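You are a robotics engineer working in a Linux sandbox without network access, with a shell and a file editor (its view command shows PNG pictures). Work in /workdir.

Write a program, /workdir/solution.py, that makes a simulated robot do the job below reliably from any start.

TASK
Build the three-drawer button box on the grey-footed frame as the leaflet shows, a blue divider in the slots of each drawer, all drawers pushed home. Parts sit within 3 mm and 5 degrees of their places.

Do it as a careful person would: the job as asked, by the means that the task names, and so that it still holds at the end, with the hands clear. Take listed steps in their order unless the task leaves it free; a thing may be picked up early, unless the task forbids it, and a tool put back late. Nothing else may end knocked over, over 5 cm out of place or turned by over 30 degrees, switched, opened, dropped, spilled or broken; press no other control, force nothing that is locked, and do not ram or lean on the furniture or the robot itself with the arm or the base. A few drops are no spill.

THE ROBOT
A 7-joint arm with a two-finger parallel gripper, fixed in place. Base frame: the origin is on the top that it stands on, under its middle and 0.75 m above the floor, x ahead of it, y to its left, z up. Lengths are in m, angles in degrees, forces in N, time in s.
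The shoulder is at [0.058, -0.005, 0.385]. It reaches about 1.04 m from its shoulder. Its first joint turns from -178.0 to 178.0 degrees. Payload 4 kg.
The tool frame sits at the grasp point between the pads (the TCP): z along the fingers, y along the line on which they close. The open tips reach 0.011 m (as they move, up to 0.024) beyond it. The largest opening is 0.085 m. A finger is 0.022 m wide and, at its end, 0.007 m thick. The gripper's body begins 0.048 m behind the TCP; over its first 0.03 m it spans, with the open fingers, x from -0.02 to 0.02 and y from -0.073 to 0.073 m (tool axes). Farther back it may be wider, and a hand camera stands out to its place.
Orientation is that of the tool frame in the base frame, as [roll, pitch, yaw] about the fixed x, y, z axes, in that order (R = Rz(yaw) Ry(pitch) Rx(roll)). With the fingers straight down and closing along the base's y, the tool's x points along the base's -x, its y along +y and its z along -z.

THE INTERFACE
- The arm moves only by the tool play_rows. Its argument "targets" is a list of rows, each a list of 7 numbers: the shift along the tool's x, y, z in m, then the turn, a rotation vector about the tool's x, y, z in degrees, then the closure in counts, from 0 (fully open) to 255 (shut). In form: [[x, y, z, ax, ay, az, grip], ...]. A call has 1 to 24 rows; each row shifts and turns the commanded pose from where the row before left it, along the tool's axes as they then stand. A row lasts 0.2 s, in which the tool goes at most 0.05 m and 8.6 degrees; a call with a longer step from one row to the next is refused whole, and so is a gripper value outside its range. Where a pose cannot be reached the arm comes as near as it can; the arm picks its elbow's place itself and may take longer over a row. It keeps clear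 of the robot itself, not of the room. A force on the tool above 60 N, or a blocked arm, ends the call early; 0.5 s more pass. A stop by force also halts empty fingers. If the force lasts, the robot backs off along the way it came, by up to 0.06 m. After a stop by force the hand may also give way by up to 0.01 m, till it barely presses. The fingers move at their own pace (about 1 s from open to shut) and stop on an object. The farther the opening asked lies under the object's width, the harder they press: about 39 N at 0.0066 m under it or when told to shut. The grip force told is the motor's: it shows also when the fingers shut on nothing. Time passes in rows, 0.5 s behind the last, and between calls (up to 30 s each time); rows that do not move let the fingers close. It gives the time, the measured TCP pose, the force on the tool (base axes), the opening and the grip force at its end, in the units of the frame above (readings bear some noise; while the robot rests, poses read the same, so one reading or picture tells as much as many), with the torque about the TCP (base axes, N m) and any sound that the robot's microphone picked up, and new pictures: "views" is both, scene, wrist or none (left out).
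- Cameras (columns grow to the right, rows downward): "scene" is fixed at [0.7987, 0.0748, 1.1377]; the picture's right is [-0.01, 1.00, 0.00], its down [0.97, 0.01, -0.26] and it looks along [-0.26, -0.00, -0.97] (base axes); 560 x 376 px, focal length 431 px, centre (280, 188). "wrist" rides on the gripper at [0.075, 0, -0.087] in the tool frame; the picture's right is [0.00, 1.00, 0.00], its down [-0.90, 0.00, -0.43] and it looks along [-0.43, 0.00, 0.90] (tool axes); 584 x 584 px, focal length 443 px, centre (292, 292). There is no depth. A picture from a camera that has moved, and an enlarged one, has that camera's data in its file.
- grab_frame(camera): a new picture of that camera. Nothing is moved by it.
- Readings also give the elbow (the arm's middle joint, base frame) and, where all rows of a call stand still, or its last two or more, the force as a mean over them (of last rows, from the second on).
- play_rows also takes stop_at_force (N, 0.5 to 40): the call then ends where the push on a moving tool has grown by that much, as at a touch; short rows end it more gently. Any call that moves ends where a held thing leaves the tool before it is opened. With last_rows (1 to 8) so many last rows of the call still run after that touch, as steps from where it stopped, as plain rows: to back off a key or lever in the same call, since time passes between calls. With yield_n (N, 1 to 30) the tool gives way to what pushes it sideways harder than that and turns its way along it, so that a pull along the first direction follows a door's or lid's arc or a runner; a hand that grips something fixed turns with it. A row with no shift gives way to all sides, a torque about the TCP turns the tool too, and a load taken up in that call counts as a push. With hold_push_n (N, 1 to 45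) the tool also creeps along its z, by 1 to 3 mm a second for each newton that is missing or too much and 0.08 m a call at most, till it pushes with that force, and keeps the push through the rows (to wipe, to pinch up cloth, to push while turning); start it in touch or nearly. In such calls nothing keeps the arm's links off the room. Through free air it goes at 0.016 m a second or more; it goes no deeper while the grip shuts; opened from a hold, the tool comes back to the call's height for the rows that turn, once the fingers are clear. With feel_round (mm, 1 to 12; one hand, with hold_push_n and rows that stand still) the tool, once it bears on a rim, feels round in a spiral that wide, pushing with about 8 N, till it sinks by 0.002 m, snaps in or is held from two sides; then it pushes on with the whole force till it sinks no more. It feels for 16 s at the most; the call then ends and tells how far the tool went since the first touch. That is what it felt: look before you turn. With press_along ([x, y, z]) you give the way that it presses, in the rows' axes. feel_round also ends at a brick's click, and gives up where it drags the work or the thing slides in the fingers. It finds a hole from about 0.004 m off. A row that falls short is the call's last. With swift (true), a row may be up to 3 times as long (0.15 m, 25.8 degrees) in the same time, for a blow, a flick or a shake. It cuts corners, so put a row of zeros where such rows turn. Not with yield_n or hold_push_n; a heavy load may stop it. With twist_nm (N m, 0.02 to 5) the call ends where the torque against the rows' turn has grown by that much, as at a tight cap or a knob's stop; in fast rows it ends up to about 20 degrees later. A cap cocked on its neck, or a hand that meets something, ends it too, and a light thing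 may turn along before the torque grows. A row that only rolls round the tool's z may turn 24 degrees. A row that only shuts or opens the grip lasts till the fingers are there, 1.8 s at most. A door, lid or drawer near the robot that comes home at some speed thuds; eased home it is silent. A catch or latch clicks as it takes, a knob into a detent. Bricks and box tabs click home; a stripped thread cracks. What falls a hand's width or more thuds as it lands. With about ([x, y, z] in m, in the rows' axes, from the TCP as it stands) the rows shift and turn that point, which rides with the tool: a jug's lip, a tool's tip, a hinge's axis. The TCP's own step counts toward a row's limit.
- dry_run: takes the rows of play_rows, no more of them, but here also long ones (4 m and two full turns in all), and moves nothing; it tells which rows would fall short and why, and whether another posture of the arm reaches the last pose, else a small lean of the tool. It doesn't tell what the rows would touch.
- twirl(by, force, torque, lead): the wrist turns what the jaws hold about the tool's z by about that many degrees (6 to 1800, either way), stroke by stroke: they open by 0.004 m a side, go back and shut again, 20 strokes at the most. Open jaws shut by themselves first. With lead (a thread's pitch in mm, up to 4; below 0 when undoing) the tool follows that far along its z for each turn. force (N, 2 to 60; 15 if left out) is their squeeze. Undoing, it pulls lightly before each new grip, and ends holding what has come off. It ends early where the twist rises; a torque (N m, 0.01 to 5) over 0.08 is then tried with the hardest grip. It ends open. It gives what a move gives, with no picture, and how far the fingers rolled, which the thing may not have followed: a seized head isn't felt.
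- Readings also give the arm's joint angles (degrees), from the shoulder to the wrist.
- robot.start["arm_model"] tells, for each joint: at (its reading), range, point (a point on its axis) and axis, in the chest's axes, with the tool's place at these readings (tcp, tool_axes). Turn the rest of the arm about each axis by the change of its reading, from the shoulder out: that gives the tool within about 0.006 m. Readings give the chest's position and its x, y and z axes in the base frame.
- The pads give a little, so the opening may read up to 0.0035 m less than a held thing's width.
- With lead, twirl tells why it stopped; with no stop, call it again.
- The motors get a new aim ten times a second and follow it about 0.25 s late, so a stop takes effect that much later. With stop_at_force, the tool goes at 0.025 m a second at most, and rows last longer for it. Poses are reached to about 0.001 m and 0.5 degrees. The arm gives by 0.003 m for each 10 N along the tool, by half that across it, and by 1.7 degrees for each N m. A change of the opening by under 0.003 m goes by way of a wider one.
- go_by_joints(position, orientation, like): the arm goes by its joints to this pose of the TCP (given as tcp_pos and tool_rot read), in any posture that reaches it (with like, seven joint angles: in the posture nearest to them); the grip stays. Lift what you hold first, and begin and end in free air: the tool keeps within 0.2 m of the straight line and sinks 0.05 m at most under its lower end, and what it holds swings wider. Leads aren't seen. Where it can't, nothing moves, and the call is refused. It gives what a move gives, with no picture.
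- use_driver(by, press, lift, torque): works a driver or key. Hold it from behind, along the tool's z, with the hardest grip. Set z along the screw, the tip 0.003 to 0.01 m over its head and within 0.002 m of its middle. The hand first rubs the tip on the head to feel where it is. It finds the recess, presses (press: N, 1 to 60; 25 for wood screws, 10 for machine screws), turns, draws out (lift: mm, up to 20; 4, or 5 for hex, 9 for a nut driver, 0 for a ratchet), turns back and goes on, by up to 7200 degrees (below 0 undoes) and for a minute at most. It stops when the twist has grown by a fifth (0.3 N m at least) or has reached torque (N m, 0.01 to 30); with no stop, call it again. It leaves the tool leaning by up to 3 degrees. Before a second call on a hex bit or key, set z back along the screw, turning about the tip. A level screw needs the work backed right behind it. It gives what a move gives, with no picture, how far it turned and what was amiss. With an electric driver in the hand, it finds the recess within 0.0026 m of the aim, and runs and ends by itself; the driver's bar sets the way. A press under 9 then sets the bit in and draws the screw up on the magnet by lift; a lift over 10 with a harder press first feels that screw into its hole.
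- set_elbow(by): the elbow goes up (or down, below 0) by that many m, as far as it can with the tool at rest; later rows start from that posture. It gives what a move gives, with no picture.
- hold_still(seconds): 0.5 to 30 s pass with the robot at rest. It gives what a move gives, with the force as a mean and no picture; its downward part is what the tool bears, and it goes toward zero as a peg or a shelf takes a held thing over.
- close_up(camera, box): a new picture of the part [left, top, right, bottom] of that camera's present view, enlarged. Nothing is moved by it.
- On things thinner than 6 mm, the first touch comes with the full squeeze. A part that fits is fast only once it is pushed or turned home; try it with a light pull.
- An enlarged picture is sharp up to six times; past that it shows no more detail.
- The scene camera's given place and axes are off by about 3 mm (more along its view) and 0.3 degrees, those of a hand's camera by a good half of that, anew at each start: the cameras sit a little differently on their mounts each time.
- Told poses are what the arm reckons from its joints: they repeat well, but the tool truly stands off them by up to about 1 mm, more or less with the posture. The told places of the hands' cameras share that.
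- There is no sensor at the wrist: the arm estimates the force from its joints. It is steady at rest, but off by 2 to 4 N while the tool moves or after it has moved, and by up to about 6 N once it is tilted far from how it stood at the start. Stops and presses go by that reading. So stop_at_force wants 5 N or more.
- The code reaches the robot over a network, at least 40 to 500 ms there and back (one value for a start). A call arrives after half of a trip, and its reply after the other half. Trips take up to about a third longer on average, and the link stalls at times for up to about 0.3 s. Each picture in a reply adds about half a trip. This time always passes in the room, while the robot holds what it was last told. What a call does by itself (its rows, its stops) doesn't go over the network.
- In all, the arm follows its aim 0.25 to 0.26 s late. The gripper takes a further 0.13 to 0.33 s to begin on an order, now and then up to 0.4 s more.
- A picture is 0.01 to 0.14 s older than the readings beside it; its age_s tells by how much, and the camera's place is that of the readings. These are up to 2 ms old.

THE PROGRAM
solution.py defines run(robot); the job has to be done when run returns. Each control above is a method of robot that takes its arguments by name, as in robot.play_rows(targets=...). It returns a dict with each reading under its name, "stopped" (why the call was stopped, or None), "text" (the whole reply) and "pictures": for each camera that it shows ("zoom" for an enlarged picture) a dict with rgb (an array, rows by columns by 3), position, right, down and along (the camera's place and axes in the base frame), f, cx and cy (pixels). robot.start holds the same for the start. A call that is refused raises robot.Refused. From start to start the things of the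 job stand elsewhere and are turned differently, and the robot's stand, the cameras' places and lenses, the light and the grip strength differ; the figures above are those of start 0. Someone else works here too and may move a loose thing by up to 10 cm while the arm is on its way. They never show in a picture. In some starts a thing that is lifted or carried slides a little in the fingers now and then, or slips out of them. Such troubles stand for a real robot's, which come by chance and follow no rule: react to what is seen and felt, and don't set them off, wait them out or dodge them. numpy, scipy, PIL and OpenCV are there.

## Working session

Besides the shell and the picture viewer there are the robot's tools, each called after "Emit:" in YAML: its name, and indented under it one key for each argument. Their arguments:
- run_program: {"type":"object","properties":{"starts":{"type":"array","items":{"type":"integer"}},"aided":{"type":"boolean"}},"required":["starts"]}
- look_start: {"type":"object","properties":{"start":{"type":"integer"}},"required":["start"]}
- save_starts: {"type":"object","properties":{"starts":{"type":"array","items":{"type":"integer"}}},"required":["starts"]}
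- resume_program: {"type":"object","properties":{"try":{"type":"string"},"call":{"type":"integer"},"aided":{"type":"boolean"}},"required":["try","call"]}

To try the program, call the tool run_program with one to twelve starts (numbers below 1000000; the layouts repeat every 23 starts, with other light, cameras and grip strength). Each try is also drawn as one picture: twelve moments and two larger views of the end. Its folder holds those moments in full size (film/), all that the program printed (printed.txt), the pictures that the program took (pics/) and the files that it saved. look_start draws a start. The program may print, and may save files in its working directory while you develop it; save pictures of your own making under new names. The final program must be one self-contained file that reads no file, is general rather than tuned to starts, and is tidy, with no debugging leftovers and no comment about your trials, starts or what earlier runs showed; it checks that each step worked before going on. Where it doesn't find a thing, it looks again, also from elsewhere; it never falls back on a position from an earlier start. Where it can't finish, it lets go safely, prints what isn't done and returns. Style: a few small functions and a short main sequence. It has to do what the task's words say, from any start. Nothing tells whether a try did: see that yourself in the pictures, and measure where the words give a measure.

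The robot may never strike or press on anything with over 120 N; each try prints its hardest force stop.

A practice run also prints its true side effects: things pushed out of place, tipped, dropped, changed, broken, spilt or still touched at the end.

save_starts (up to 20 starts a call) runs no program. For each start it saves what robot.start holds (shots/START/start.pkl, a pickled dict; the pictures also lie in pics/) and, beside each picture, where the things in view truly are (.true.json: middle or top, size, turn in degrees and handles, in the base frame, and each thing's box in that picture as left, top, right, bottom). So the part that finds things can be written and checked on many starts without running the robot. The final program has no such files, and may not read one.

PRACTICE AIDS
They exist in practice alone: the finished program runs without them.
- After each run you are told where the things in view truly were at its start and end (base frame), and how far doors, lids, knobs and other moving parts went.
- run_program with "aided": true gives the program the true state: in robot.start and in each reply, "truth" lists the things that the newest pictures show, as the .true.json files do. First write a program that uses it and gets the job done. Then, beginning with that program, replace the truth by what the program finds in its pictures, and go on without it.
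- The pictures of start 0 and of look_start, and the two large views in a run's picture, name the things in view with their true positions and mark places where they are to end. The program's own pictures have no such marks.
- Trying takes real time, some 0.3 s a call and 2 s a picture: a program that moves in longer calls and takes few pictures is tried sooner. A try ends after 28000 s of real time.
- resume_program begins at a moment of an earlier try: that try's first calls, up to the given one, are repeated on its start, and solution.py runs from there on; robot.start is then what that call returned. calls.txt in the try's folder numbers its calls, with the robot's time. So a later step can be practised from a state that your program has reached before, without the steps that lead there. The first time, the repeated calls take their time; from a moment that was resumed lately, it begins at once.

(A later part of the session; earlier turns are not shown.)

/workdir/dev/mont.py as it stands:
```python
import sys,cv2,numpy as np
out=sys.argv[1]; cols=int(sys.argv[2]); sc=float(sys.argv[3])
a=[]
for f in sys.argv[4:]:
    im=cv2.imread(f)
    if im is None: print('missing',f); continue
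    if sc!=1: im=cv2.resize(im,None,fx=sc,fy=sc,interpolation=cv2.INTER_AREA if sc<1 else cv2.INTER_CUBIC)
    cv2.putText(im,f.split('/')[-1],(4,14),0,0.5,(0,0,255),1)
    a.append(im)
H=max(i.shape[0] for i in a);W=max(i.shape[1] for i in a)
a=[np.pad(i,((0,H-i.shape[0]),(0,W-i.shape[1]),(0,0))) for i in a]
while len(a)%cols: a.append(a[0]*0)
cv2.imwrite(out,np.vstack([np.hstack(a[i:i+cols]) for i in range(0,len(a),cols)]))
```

```bash
cd /workdir; R=runs/008_start0; grep -v -E '^(clock|tcp_pos|tool_rot|force|mean|ft_t|gripper_w|grasp_f|joint|elbow|chest|stops)' $R/printed.txt | cut -c1-210; python3 dev/mont.py dev/a.png 2 1.3 $R/side{0,200,255,_r}.png; python3 dev/mont.py dev/b.png 4 0.75 $R/dfront_{pre,held}.png $R/dhandle_{pre,held}.png $R/fside_{pre,held}.png $R/div_{pre,held}.png
```

```text
start 0.0 [0.4756, -0.3124, 0.2696] [180.0, -0.1, -180.0] [0.0, 0.0, 0.0] [0.0, 0.0, 0.0] 0.0853 0.1 [-26.6, 35.7, 17.5, 83.5, -11.3, 62.5, -133.8] None
flat 5.6 [0.7801, 0.0499, 0.5003] [-178.7, 78.0, -178.8] [-4.5, 4.1, 1.9] [0.04, 0.39, -0.5] 0.0853 0.1 [-17.0, 29.6, -34.1, 103.7, -29.6, -34.4, -141.2] None
grip0 7.2 [0.7801, 0.0498, 0.5001] [-178.8, 78.0, -178.9] [-4.6, 4.2, 1.7] [0.01, 0.25, -0.53] 0.0853 0.0 [-17.0, 29.6, -34.1, 103.7, -29.5, -34.4, -141.2] None
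grip100 9.9 [0.78, 0.05, 0.5004] [179.7, 78.0, 179.7] [-4.5, 3.8, 2.2] [-0.09, 0.32, -0.3] 0.0525 0.1 [-17.2, 29.6, -34.3, 103.8, -29.5, -34.4, -141.5] None
grip150 12.1 [0.78, 0.05, 0.5004] [179.7, 78.0, 179.7] [-4.7, 3.8, 2.3] [-0.04, 0.35, -0.42] 0.0353 0.0 [-17.2, 29.6, -34.3, 103.8, -29.5, -34.4, -141.5] None
grip180 14.1 [0.78, 0.05, 0.5004] [179.7, 78.0, 179.7] [-4.6, 3.9, 2.2] [-0.04, 0.4, -0.35] 0.0252 0.0 [-17.2, 29.6, -34.3, 103.8, -29.4, -34.4, -141.5] None
grip200 16.1 [0.78, 0.05, 0.5003] [179.7, 78.0, 179.7] [-4.6, 3.7, 2.3] [-0.03, 0.57, -0.37] 0.0185 0.1 [-17.2, 29.6, -34.3, 103.8, -29.4, -34.4, -141.5] None
grip215 18.8 [0.78, 0.05, 0.5003] [179.7, 78.0, 179.7] [-4.8, 3.8, 2.6] [0.0, 0.6, -0.37] 0.0137 0.0 [-17.2, 29.6, -34.3, 103.8, -29.4, -34.4, -141.5] None
grip230 21.2 [0.78, 0.05, 0.5003] [179.7, 78.0, 179.7] [-4.9, 4.0, 2.7] [-0.01, 0.49, -0.43] 0.0088 0.1 [-17.2, 29.6, -34.3, 103.8, -29.4, -34.4, -141.5] None
grip255 23.2 [0.78, 0.05, 0.5003] [179.7, 78.0, 179.7] [-5.0, 4.0, 2.6] [0.05, 0.52, -0.43] 0.0 31.0 [-17.2, 29.6, -34.3, 103.8, -29.4, -34.4, -141.5] None
rolled 27.7 [0.7795, 0.0498, 0.5] [102.1, 0.2, 89.9] [-2.8, 3.7, 1.7] [-0.06, 0.57, -0.43] 0.0 31.6 [-36.9, 67.4, -97.0, 103.2, -37.0, -68.8, -173.7] None
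dfront down 42.0 [0.5429, -0.0886, 0.0462] [-179.9, 0.0, 121.4] [-1.4, 0.6, -0.3] [0.12, -0.15, -0.07] 0.0181 0.0 [-44.5, 76.3, -64.2, 96.0, -102.4, -63.6, -104.1] None
dfront shut 44.4 [0.543, -0.0886, 0.0463] [-180.0, 0.0, 121.3] [-1.2, 0.4, -0.2] [0.12, -0.11, -0.12] 0.0027 33.9 [-44.5, 76.3, -64.2, 96.0, -102.4, -63.6, -104.1] None
dfront up 47.4 [0.5427, -0.0889, 0.165] [-179.9, 0.0, 121.3] [-0.9, 1.0, -0.2] [0.08, 0.13, 0.08] 0.0027 33.8 [-46.8, 65.9, -73.0, 94.3, -114.0, -72.9, -98.8] None
dfront back 50.7 [0.5424, -0.0885, 0.0462] [180.0, -0.2, 121.2] [0.3, 1.3, -0.8] [-0.15, 0.24, 0.0] 0.0027 33.4 [-44.4, 75.9, -63.6, 96.0, -103.0, -62.9, -103.9] None
dfront off 53.7 [0.5435, -0.0886, 0.2461] [180.0, -0.2, 121.2] [-0.9, 1.5, -1.0] [-0.11, 0.11, 0.1] 0.0181 0.0 [-47.9, 59.6, -78.4, 89.5, -121.2, -80.2, -94.6] None
dhandle down 64.8 [0.511, -0.0644, 0.0343] [-179.8, -0.1, 31.2] [-0.9, 1.2, -0.3] [-0.11, 0.06, 0.21] 0.0615 0.1 [-17.3, 54.7, -13.6, 104.3, -152.8, -24.2, -164.5] None
dhandle shut 68.1 [0.511, -0.0644, 0.0344] [-179.8, -0.1, 31.2] [-1.1, 1.2, -0.3] [-0.05, 0.06, 0.18] 0.0441 37.9 [-17.4, 54.7, -13.6, 104.2, -152.8, -24.2, -164.5] None
dhandle up 71.2 [0.5109, -0.065, 0.1531] [-179.8, -0.1, 31.2] [-1.2, 0.3, -2.8] [0.05, 0.06, 0.0] 0.0441 38.0 [-22.3, 41.2, -21.1, 103.0, -158.5, -39.8, -159.5] None
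dhandle back 74.5 [0.5109, -0.0648, 0.0345] [-179.9, -0.1, 31.1] [-1.2, 0.2, -1.3] [0.02, 0.0, 0.16] 0.0441 38.0 [-17.1, 54.6, -13.2, 104.3, -153.4, -24.1, -164.1] None
dhandle off 77.7 [0.5118, -0.0643, 0.2336] [180.0, 0.1, 31.1] [-1.1, 0.5, 0.6] [0.15, 0.06, 0.01] 0.0619 0.1 [-24.9, 33.7, -25.3, 98.5, -162.4, -51.8, -156.6] None
fside down 87.5 [0.3335, -0.0117, 0.0504] [-179.9, 0.0, 61.9] [-0.8, 1.3, 0.4] [-0.15, -0.06, 0.08] 0.0181 0.1 [4.2, 47.0, 9.3, 139.5, -131.5, 9.1, -164.1] None
fside shut 90.0 [0.3338, -0.0114, 0.0505] [180.0, -0.1, 61.9] [-0.6, 2.4, -0.9] [-0.16, 0.3, 0.05] 0.004 35.3 [4.3, 47.0, 9.4, 139.5, -131.5, 9.3, -164.1] None
fside up 92.7 [0.3339, -0.0118, 0.1693] [180.0, 0.0, 61.9] [0.0, 0.4, -0.1] [-0.08, 0.33, 0.0] 0.0 30.8 [-23.5, 25.6, -26.8, 135.8, -151.2, -23.7, -145.8] stopped in row 1: the held thing left the tool; the com
STOP stopped in row 6: the force on the tool passed its limit at 60 N (the readings are from after the stop); the commanded pose is now the measured one
STOP stopped in row 5: the force on the tool passed its limit at 61 N (the readings are from after the stop); the commanded pose is now the measured one
fside back 96.8 [0.3331, -0.0124, 0.0681] [179.4, 0.0, 62.0] [-1.0, 0.9, 0.3] [-0.08, -0.03, 0.06] 0.0 0.6 [1.5, 43.2, 5.2, 140.2, -139.4, 5.0, -156.2] stopped in row 5: the force on the tool passed its limit a
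fside off 100.3 [0.3344, -0.011, 0.2492] [179.5, 0.0, 61.9] [-0.6, 1.4, -0.6] [-0.09, 0.12, -0.11] 0.0181 0.0 [-37.3, 13.6, -41.0, 129.4, -166.0, -40.6, -131.7] None
fback down 110.5 [0.2571, -0.0362, 0.1946] [-179.9, -0.5, 152.1] [-0.2, 0.8, 0.6] [0.06, 0.27, 0.12] 0.0181 0.1 [-67.0, 42.7, -85.6, 145.0, -119.9, -50.9, -93.0] None
fback shut 112.8 [0.2571, -0.0362, 0.1946] [-179.9, -0.5, 152.1] [-0.4, 0.7, 0.4] [0.09, 0.29, 0.21] 0.0 31.6 [-67.0, 42.7, -85.6, 145.0, -119.9, -50.9, -93.0] None
fback up 114.8 [0.2579, -0.0368, 0.1921] [-179.9, -0.5, 152.1] [-0.6, 1.2, 1.7] [0.09, 0.21, 0.0] 0.0 31.3 [-66.6, 43.8, -85.6, 145.1, -118.8, -51.6, -94.2] None
fback back 118.0 [0.2611, -0.0375, 0.1793] [-179.7, -1.0, 152.1] [-0.5, 0.0, 1.5] [0.26, 0.09, 0.02] 0.0 31.9 [-63.9, 50.3, -86.0, 145.2, -113.9, -56.4, -100.0] None
fback off 120.4 [0.2554, -0.0361, 0.2497] [179.9, 0.0, 152.1] [-0.2, 1.1, -0.7] [-0.06, 0.02, 0.01] 0.0181 0.0 [-76.6, 44.7, -105.2, 139.7, -131.5, -64.8, -87.8] None
div down 130.9 [0.5642, 0.2778, 0.0486] [180.0, 0.1, 135.1] [0.8, 2.2, -0.5] [-0.16, 0.46, 0.06] 0.0181 0.1 [5.8, 71.6, -48.7, 76.7, -122.3, -57.5, -110.7] None
div shut 133.4 [0.5641, 0.2777, 0.0484] [180.0, 0.1, 135.1] [0.5, 2.0, -0.7] [-0.16, 0.29, 0.0] 0.0027 33.0 [5.8, 71.6, -48.6, 76.7, -122.3, -57.5, -110.7] None
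div up 136.4 [0.5637, 0.278, 0.1679] [-180.0, 0.1, 135.1] [-1.4, -0.6, -0.9] [0.2, 0.05, -0.04] 0.0027 33.8 [3.9, 61.7, -54.7, 74.9, -129.3, -68.4, -106.8] None
div back 139.6 [0.5647, 0.2766, 0.0486] [179.8, -0.2, 135.0] [-1.2, 0.6, 0.1] [-0.15, 0.13, 0.03] 0.0027 33.3 [5.3, 71.7, -49.1, 76.8, -122.1, -57.5, -110.6] None
div off 142.3 [0.5639, 0.2789, 0.2481] [-179.9, -0.1, 135.1] [-1.5, 1.2, -1.1] [-0.07, 0.07, -0.02] 0.0181 0.1 [3.6, 56.6, -58.6, 69.7, -133.3, -77.5, -103.6] None
```

View /workdir/dev/a.png

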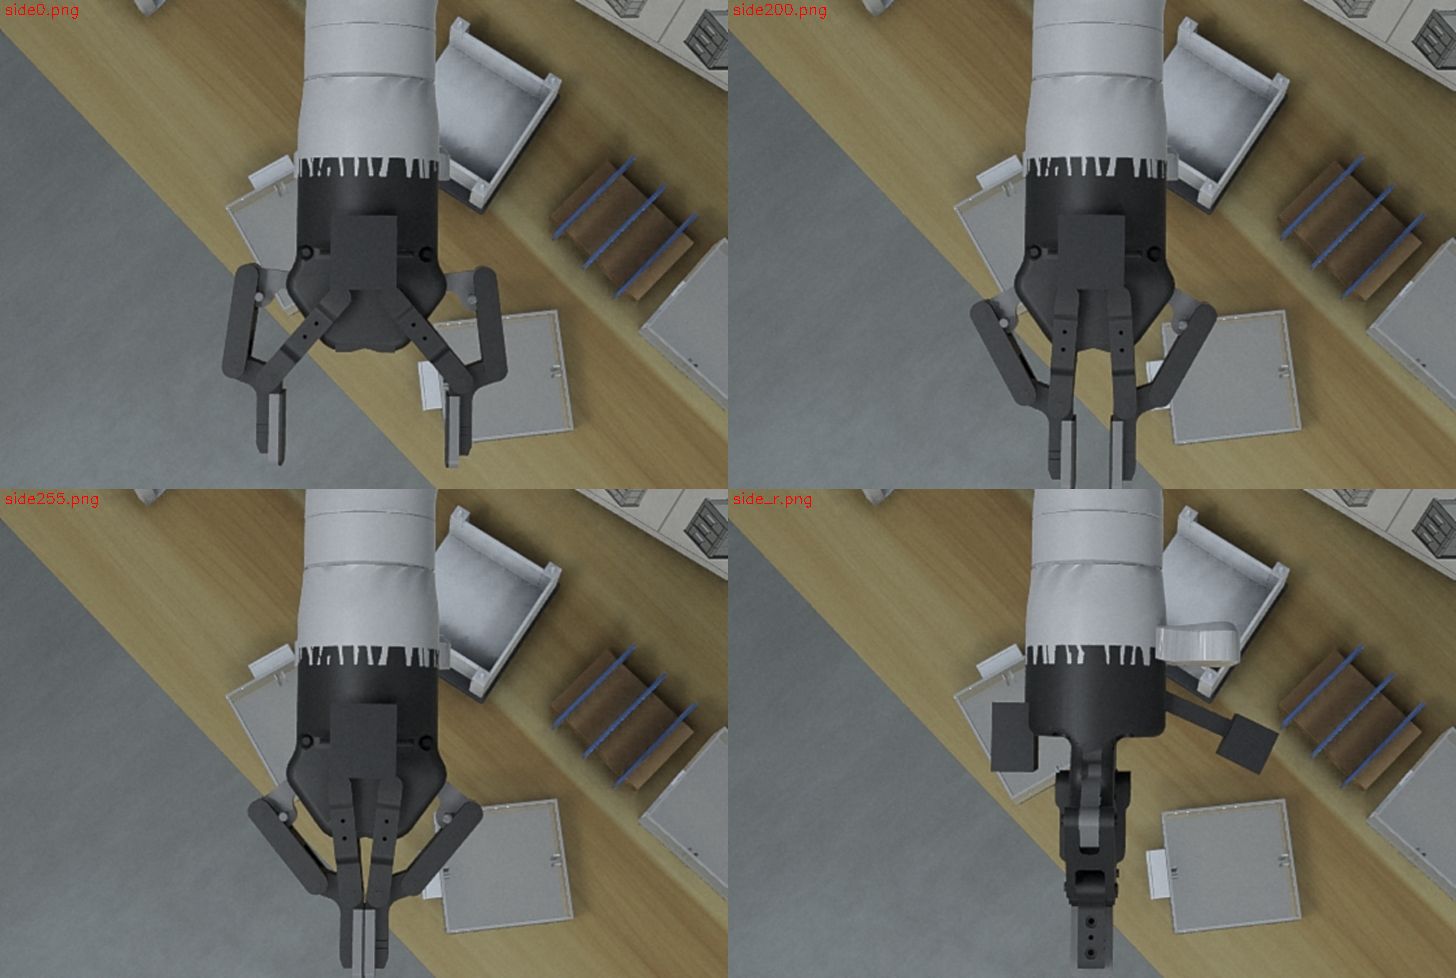

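View /workdir/dev/b.png

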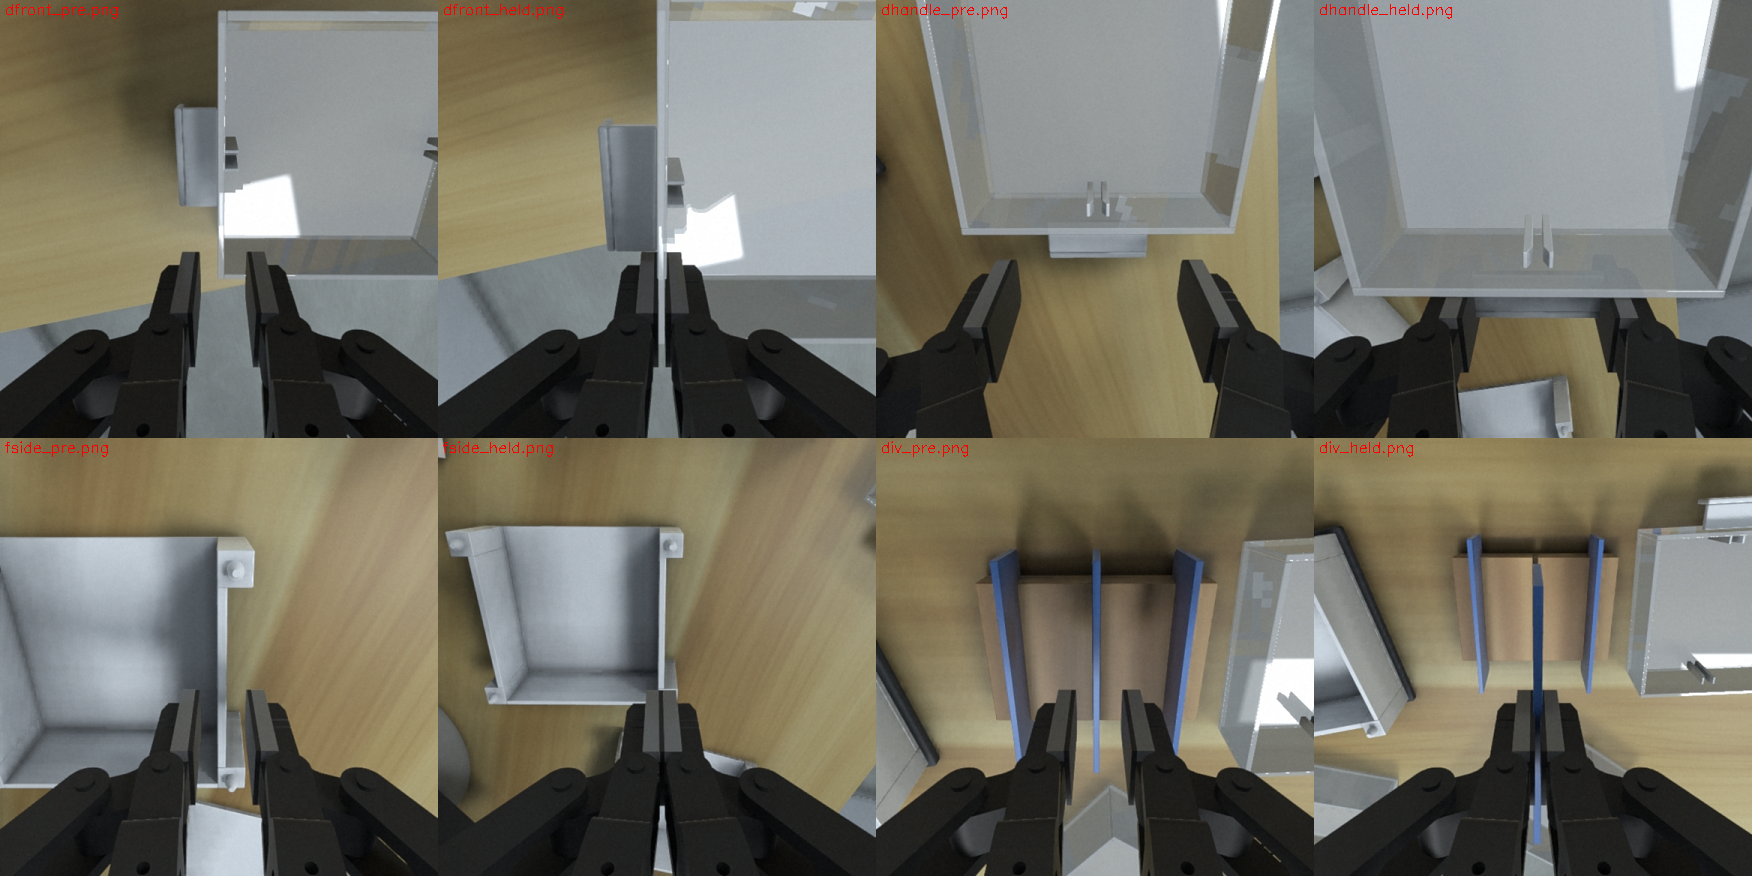

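```bash
cd /workdir; R=runs/008_start0; python3 - <<'E'
import cv2,numpy as np
R='/workdir/runs/008_start0/'
a=cv2.imread(R+'div_held.png'); g=lambda i:(255*(i/255.)**.6).astype(np.uint8)
c=[cv2.resize(g(a[y:y+150,250:340]),None,fx=5,fy=5,interpolation=cv2.INTER_CUBIC) for y in (140,290,434)]
b=cv2.imread('/workdir/runs/006_start0/v5_0.png')
c.append(cv2.resize(g(b[60:210,0:90]),None,fx=5,fy=5,interpolation=cv2.INTER_CUBIC))
cv2.imwrite('/workdir/dev/a.png',np.hstack(c))
E
python3 dev/mont.py dev/b.png 3 1 $R/{dfront,dhandle,fside}_scene.png;  grep -n "left the tool" -A3 $R/printed.txt | cut -c1-400; sed -n 60,75p $R/calls.txt
```

```text
63:fside up 92.7 [0.3339, -0.0118, 0.1693] [180.0, 0.0, 61.9] [0.0, 0.4, -0.1] [-0.08, 0.33, 0.0] 0.0 30.8 [-23.5, 25.6, -26.8, 135.8, -151.2, -23.7, -145.8] stopped in row 1: the held thing left the tool; the commanded pose is now the measured one
64-STOP stopped in row 6: the force on the tool passed its limit at 60 N (the readings are from after the stop); the commanded pose is now the measured one
65-STOP stopped in row 5: the force on the tool passed its limit at 61 N (the readings are from after the stop); the commanded pose is now the measured one
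66-fside back 96.8 [0.3331, -0.0124, 0.0681] [179.4, 0.0, 62.0] [-1.0, 0.9, 0.3] [-0.08, -0.03, 0.06] 0.0 0.6 [1.5, 43.2, 5.2, 140.2, -139.4, 5.0, -156.2] stopped in row 5: the force on the tool passed its limit at 61 N (the readings are from after the stop); the commanded pose is now the measured one
60 73.3 s play_rows
61 74.5 s play_rows
62 75.9 s play_rows
63 77.7 s play_rows
64 79.9 s go_by_joints
65 81.8 s play_rows
66 83.4 s play_rows
67 84.3 s play_rows
68 84.4 s grab_frame
69 86.7 s play_rows
70 87.5 s play_rows
71 87.7 s grab_frame
72 89.2 s play_rows
73 90.0 s play_rows
74 91.9 s play_rows
75 92.7 s play_rows
```

View /workdir/dev/a.png

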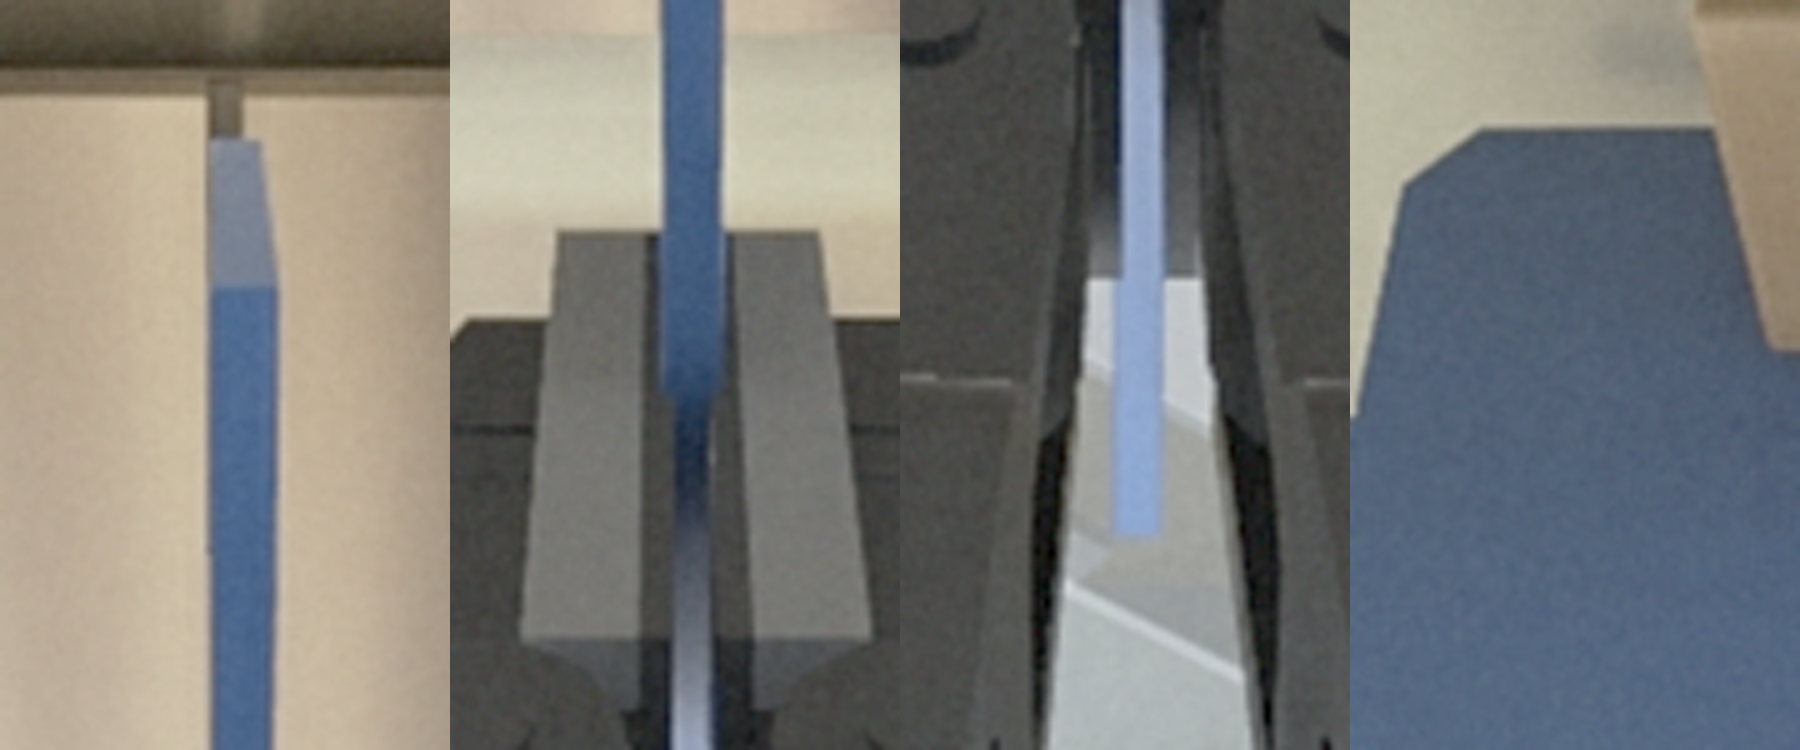

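```bash
cd /workdir; cat > dev/col.py <<'E'
import sys,pickle,json; sys.path.insert(0,'dev')
from base import *
def pr(p,X):
    d=np.array(X)-p['position']; z=d@p['along']
    return np.c_[p['cx']+p['f']*(d@p['right'])/z, p['cy']+p['f']*(d@p['down'])/z]
ims=[]
for s in range(40):
    p=pickle.load(open(f'shots/{s}/start.pkl','rb'))['pictures']['scene']
    L=cv2.GaussianBlur(np.log(p['rgb'].astype(np.float32)+12),(0,0),.7); w=L[...,0]-L[...,2]; y=(L[...,0]+L[...,1])/2-L[...,2]
    t=cv2.threshold(np.clip((y+.4)*200,0,255).astype(np.uint8),0,255,cv2.THRESH_OTSU)[0]/200-.4
    T=json.load(open(f'shots/{s}/pics/000_scene.true.json'))['things']
    o=[]
    for x in T:
        if x['name']=='leaflet': continue
        u,v=pr(p,[x['centre']])[0].astype(int); o.append(y[v-2:v+3,u-2:u+3].min() if 'div' in x['name'] else y[v,u])
    if s%3==0: print(s,'thr %.2f'%t,'wood',np.round(np.percentile(y[y>t],[5,50,95]),2),'grey',np.round(np.percentile(y[y<t],[5,50,95]),2),np.round(o,2))
    if s in(0,13,18,19,22,7): ims.append(np.clip((y+.4)*200,0,255).astype(np.uint8))
cv2.imwrite('dev/a.png',np.vstack([np.hstack(ims[:3]),np.hstack(ims[3:])]))
E
python3 dev/col.py
```

```text
0 thr 0.16 wood [0.27 0.37 0.44] grey [-0.08 -0.04  0.03] [-0.07 -0.07 -0.07 -0.07 -0.02 -0.2  -0.01 -0.02 -0.01 -0.18]
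3 thr 0.15 wood [0.26 0.36 0.44] grey [-0.1  -0.05  0.02] [-0.07 -0.06 -0.07 -0.06 -0.01 -0.27 -0.02 -0.29 -0.02 -0.34]
6 thr 0.14 wood [0.26 0.35 0.42] grey [-0.11 -0.06  0.  ] [-0.09 -0.09 -0.09 -0.09 -0.04 -0.19 -0.03 -0.14 -0.03 -0.18]
9 thr 0.14 wood [0.25 0.35 0.43] grey [-0.1  -0.06  0.01] [-0.08 -0.08 -0.08 -0.08 -0.03 -0.04 -0.03 -0.1  -0.02 -0.21]
12 thr 0.21 wood [0.33 0.41 0.49] grey [-0.03  0.02  0.09] [-0.01 -0.02 -0.01  0.02  0.04 -0.16  0.05 -0.18  0.04 -0.23]
15 thr 0.16 wood [0.28 0.37 0.45] grey [-0.08 -0.03  0.04] [-0.06 -0.07 -0.05 -0.06 -0.01 -0.25 -0.01 -0.26 -0.01 -0.31]
18 thr 0.12 wood [0.22 0.33 0.41] grey [-0.12 -0.08 -0.01] [-0.1  -0.11 -0.1  -0.1  -0.06 -0.45 -0.06 -0.46 -0.04 -0.45]
21 thr 0.20 wood [0.33 0.41 0.48] grey [-0.04  0.01  0.08] [-0.03 -0.01 -0.01 -0.02  0.04 -0.16  0.03 -0.03  0.03 -0.21]
24 thr 0.27 wood [0.38 0.46 0.54] grey [0.03 0.07 0.14] [0.03 0.03 0.04 0.04 0.09 0.06 0.1  0.25 0.09 0.2 ]
27 thr 0.23 wood [0.35 0.44 0.51] grey [-0.02  0.03  0.11] [ 0.01  0.01  0.01  0.01  0.05 -0.17  0.07 -0.05  0.07 -0.1 ]
30 thr 0.21 wood [0.32 0.42 0.49] grey [-0.03  0.02  0.09] [-0.01 -0.01  0.01  0.    0.04  0.15  0.05  0.04  0.05 -0.14]
33 thr 0.08 wood [0.2  0.29 0.37] grey [-0.17 -0.11 -0.04] [-0.14 -0.14 -0.14 -0.13 -0.09 -0.54 -0.1  -0.55 -0.08 -0.63]
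36 thr 0.13 wood [0.25 0.34 0.4 ] grey [-0.11 -0.07 -0.  ] [-0.1  -0.1  -0.09 -0.09 -0.04 -0.29 -0.04 -0.33 -0.04 -0.44]
39 thr 0.16 wood [0.28 0.36 0.44] grey [-0.07 -0.03  0.04] [-0.05 -0.06 -0.05 -0.05 -0.02 -0.43 -0.01 -0.5  -0.01 -0.51]
```

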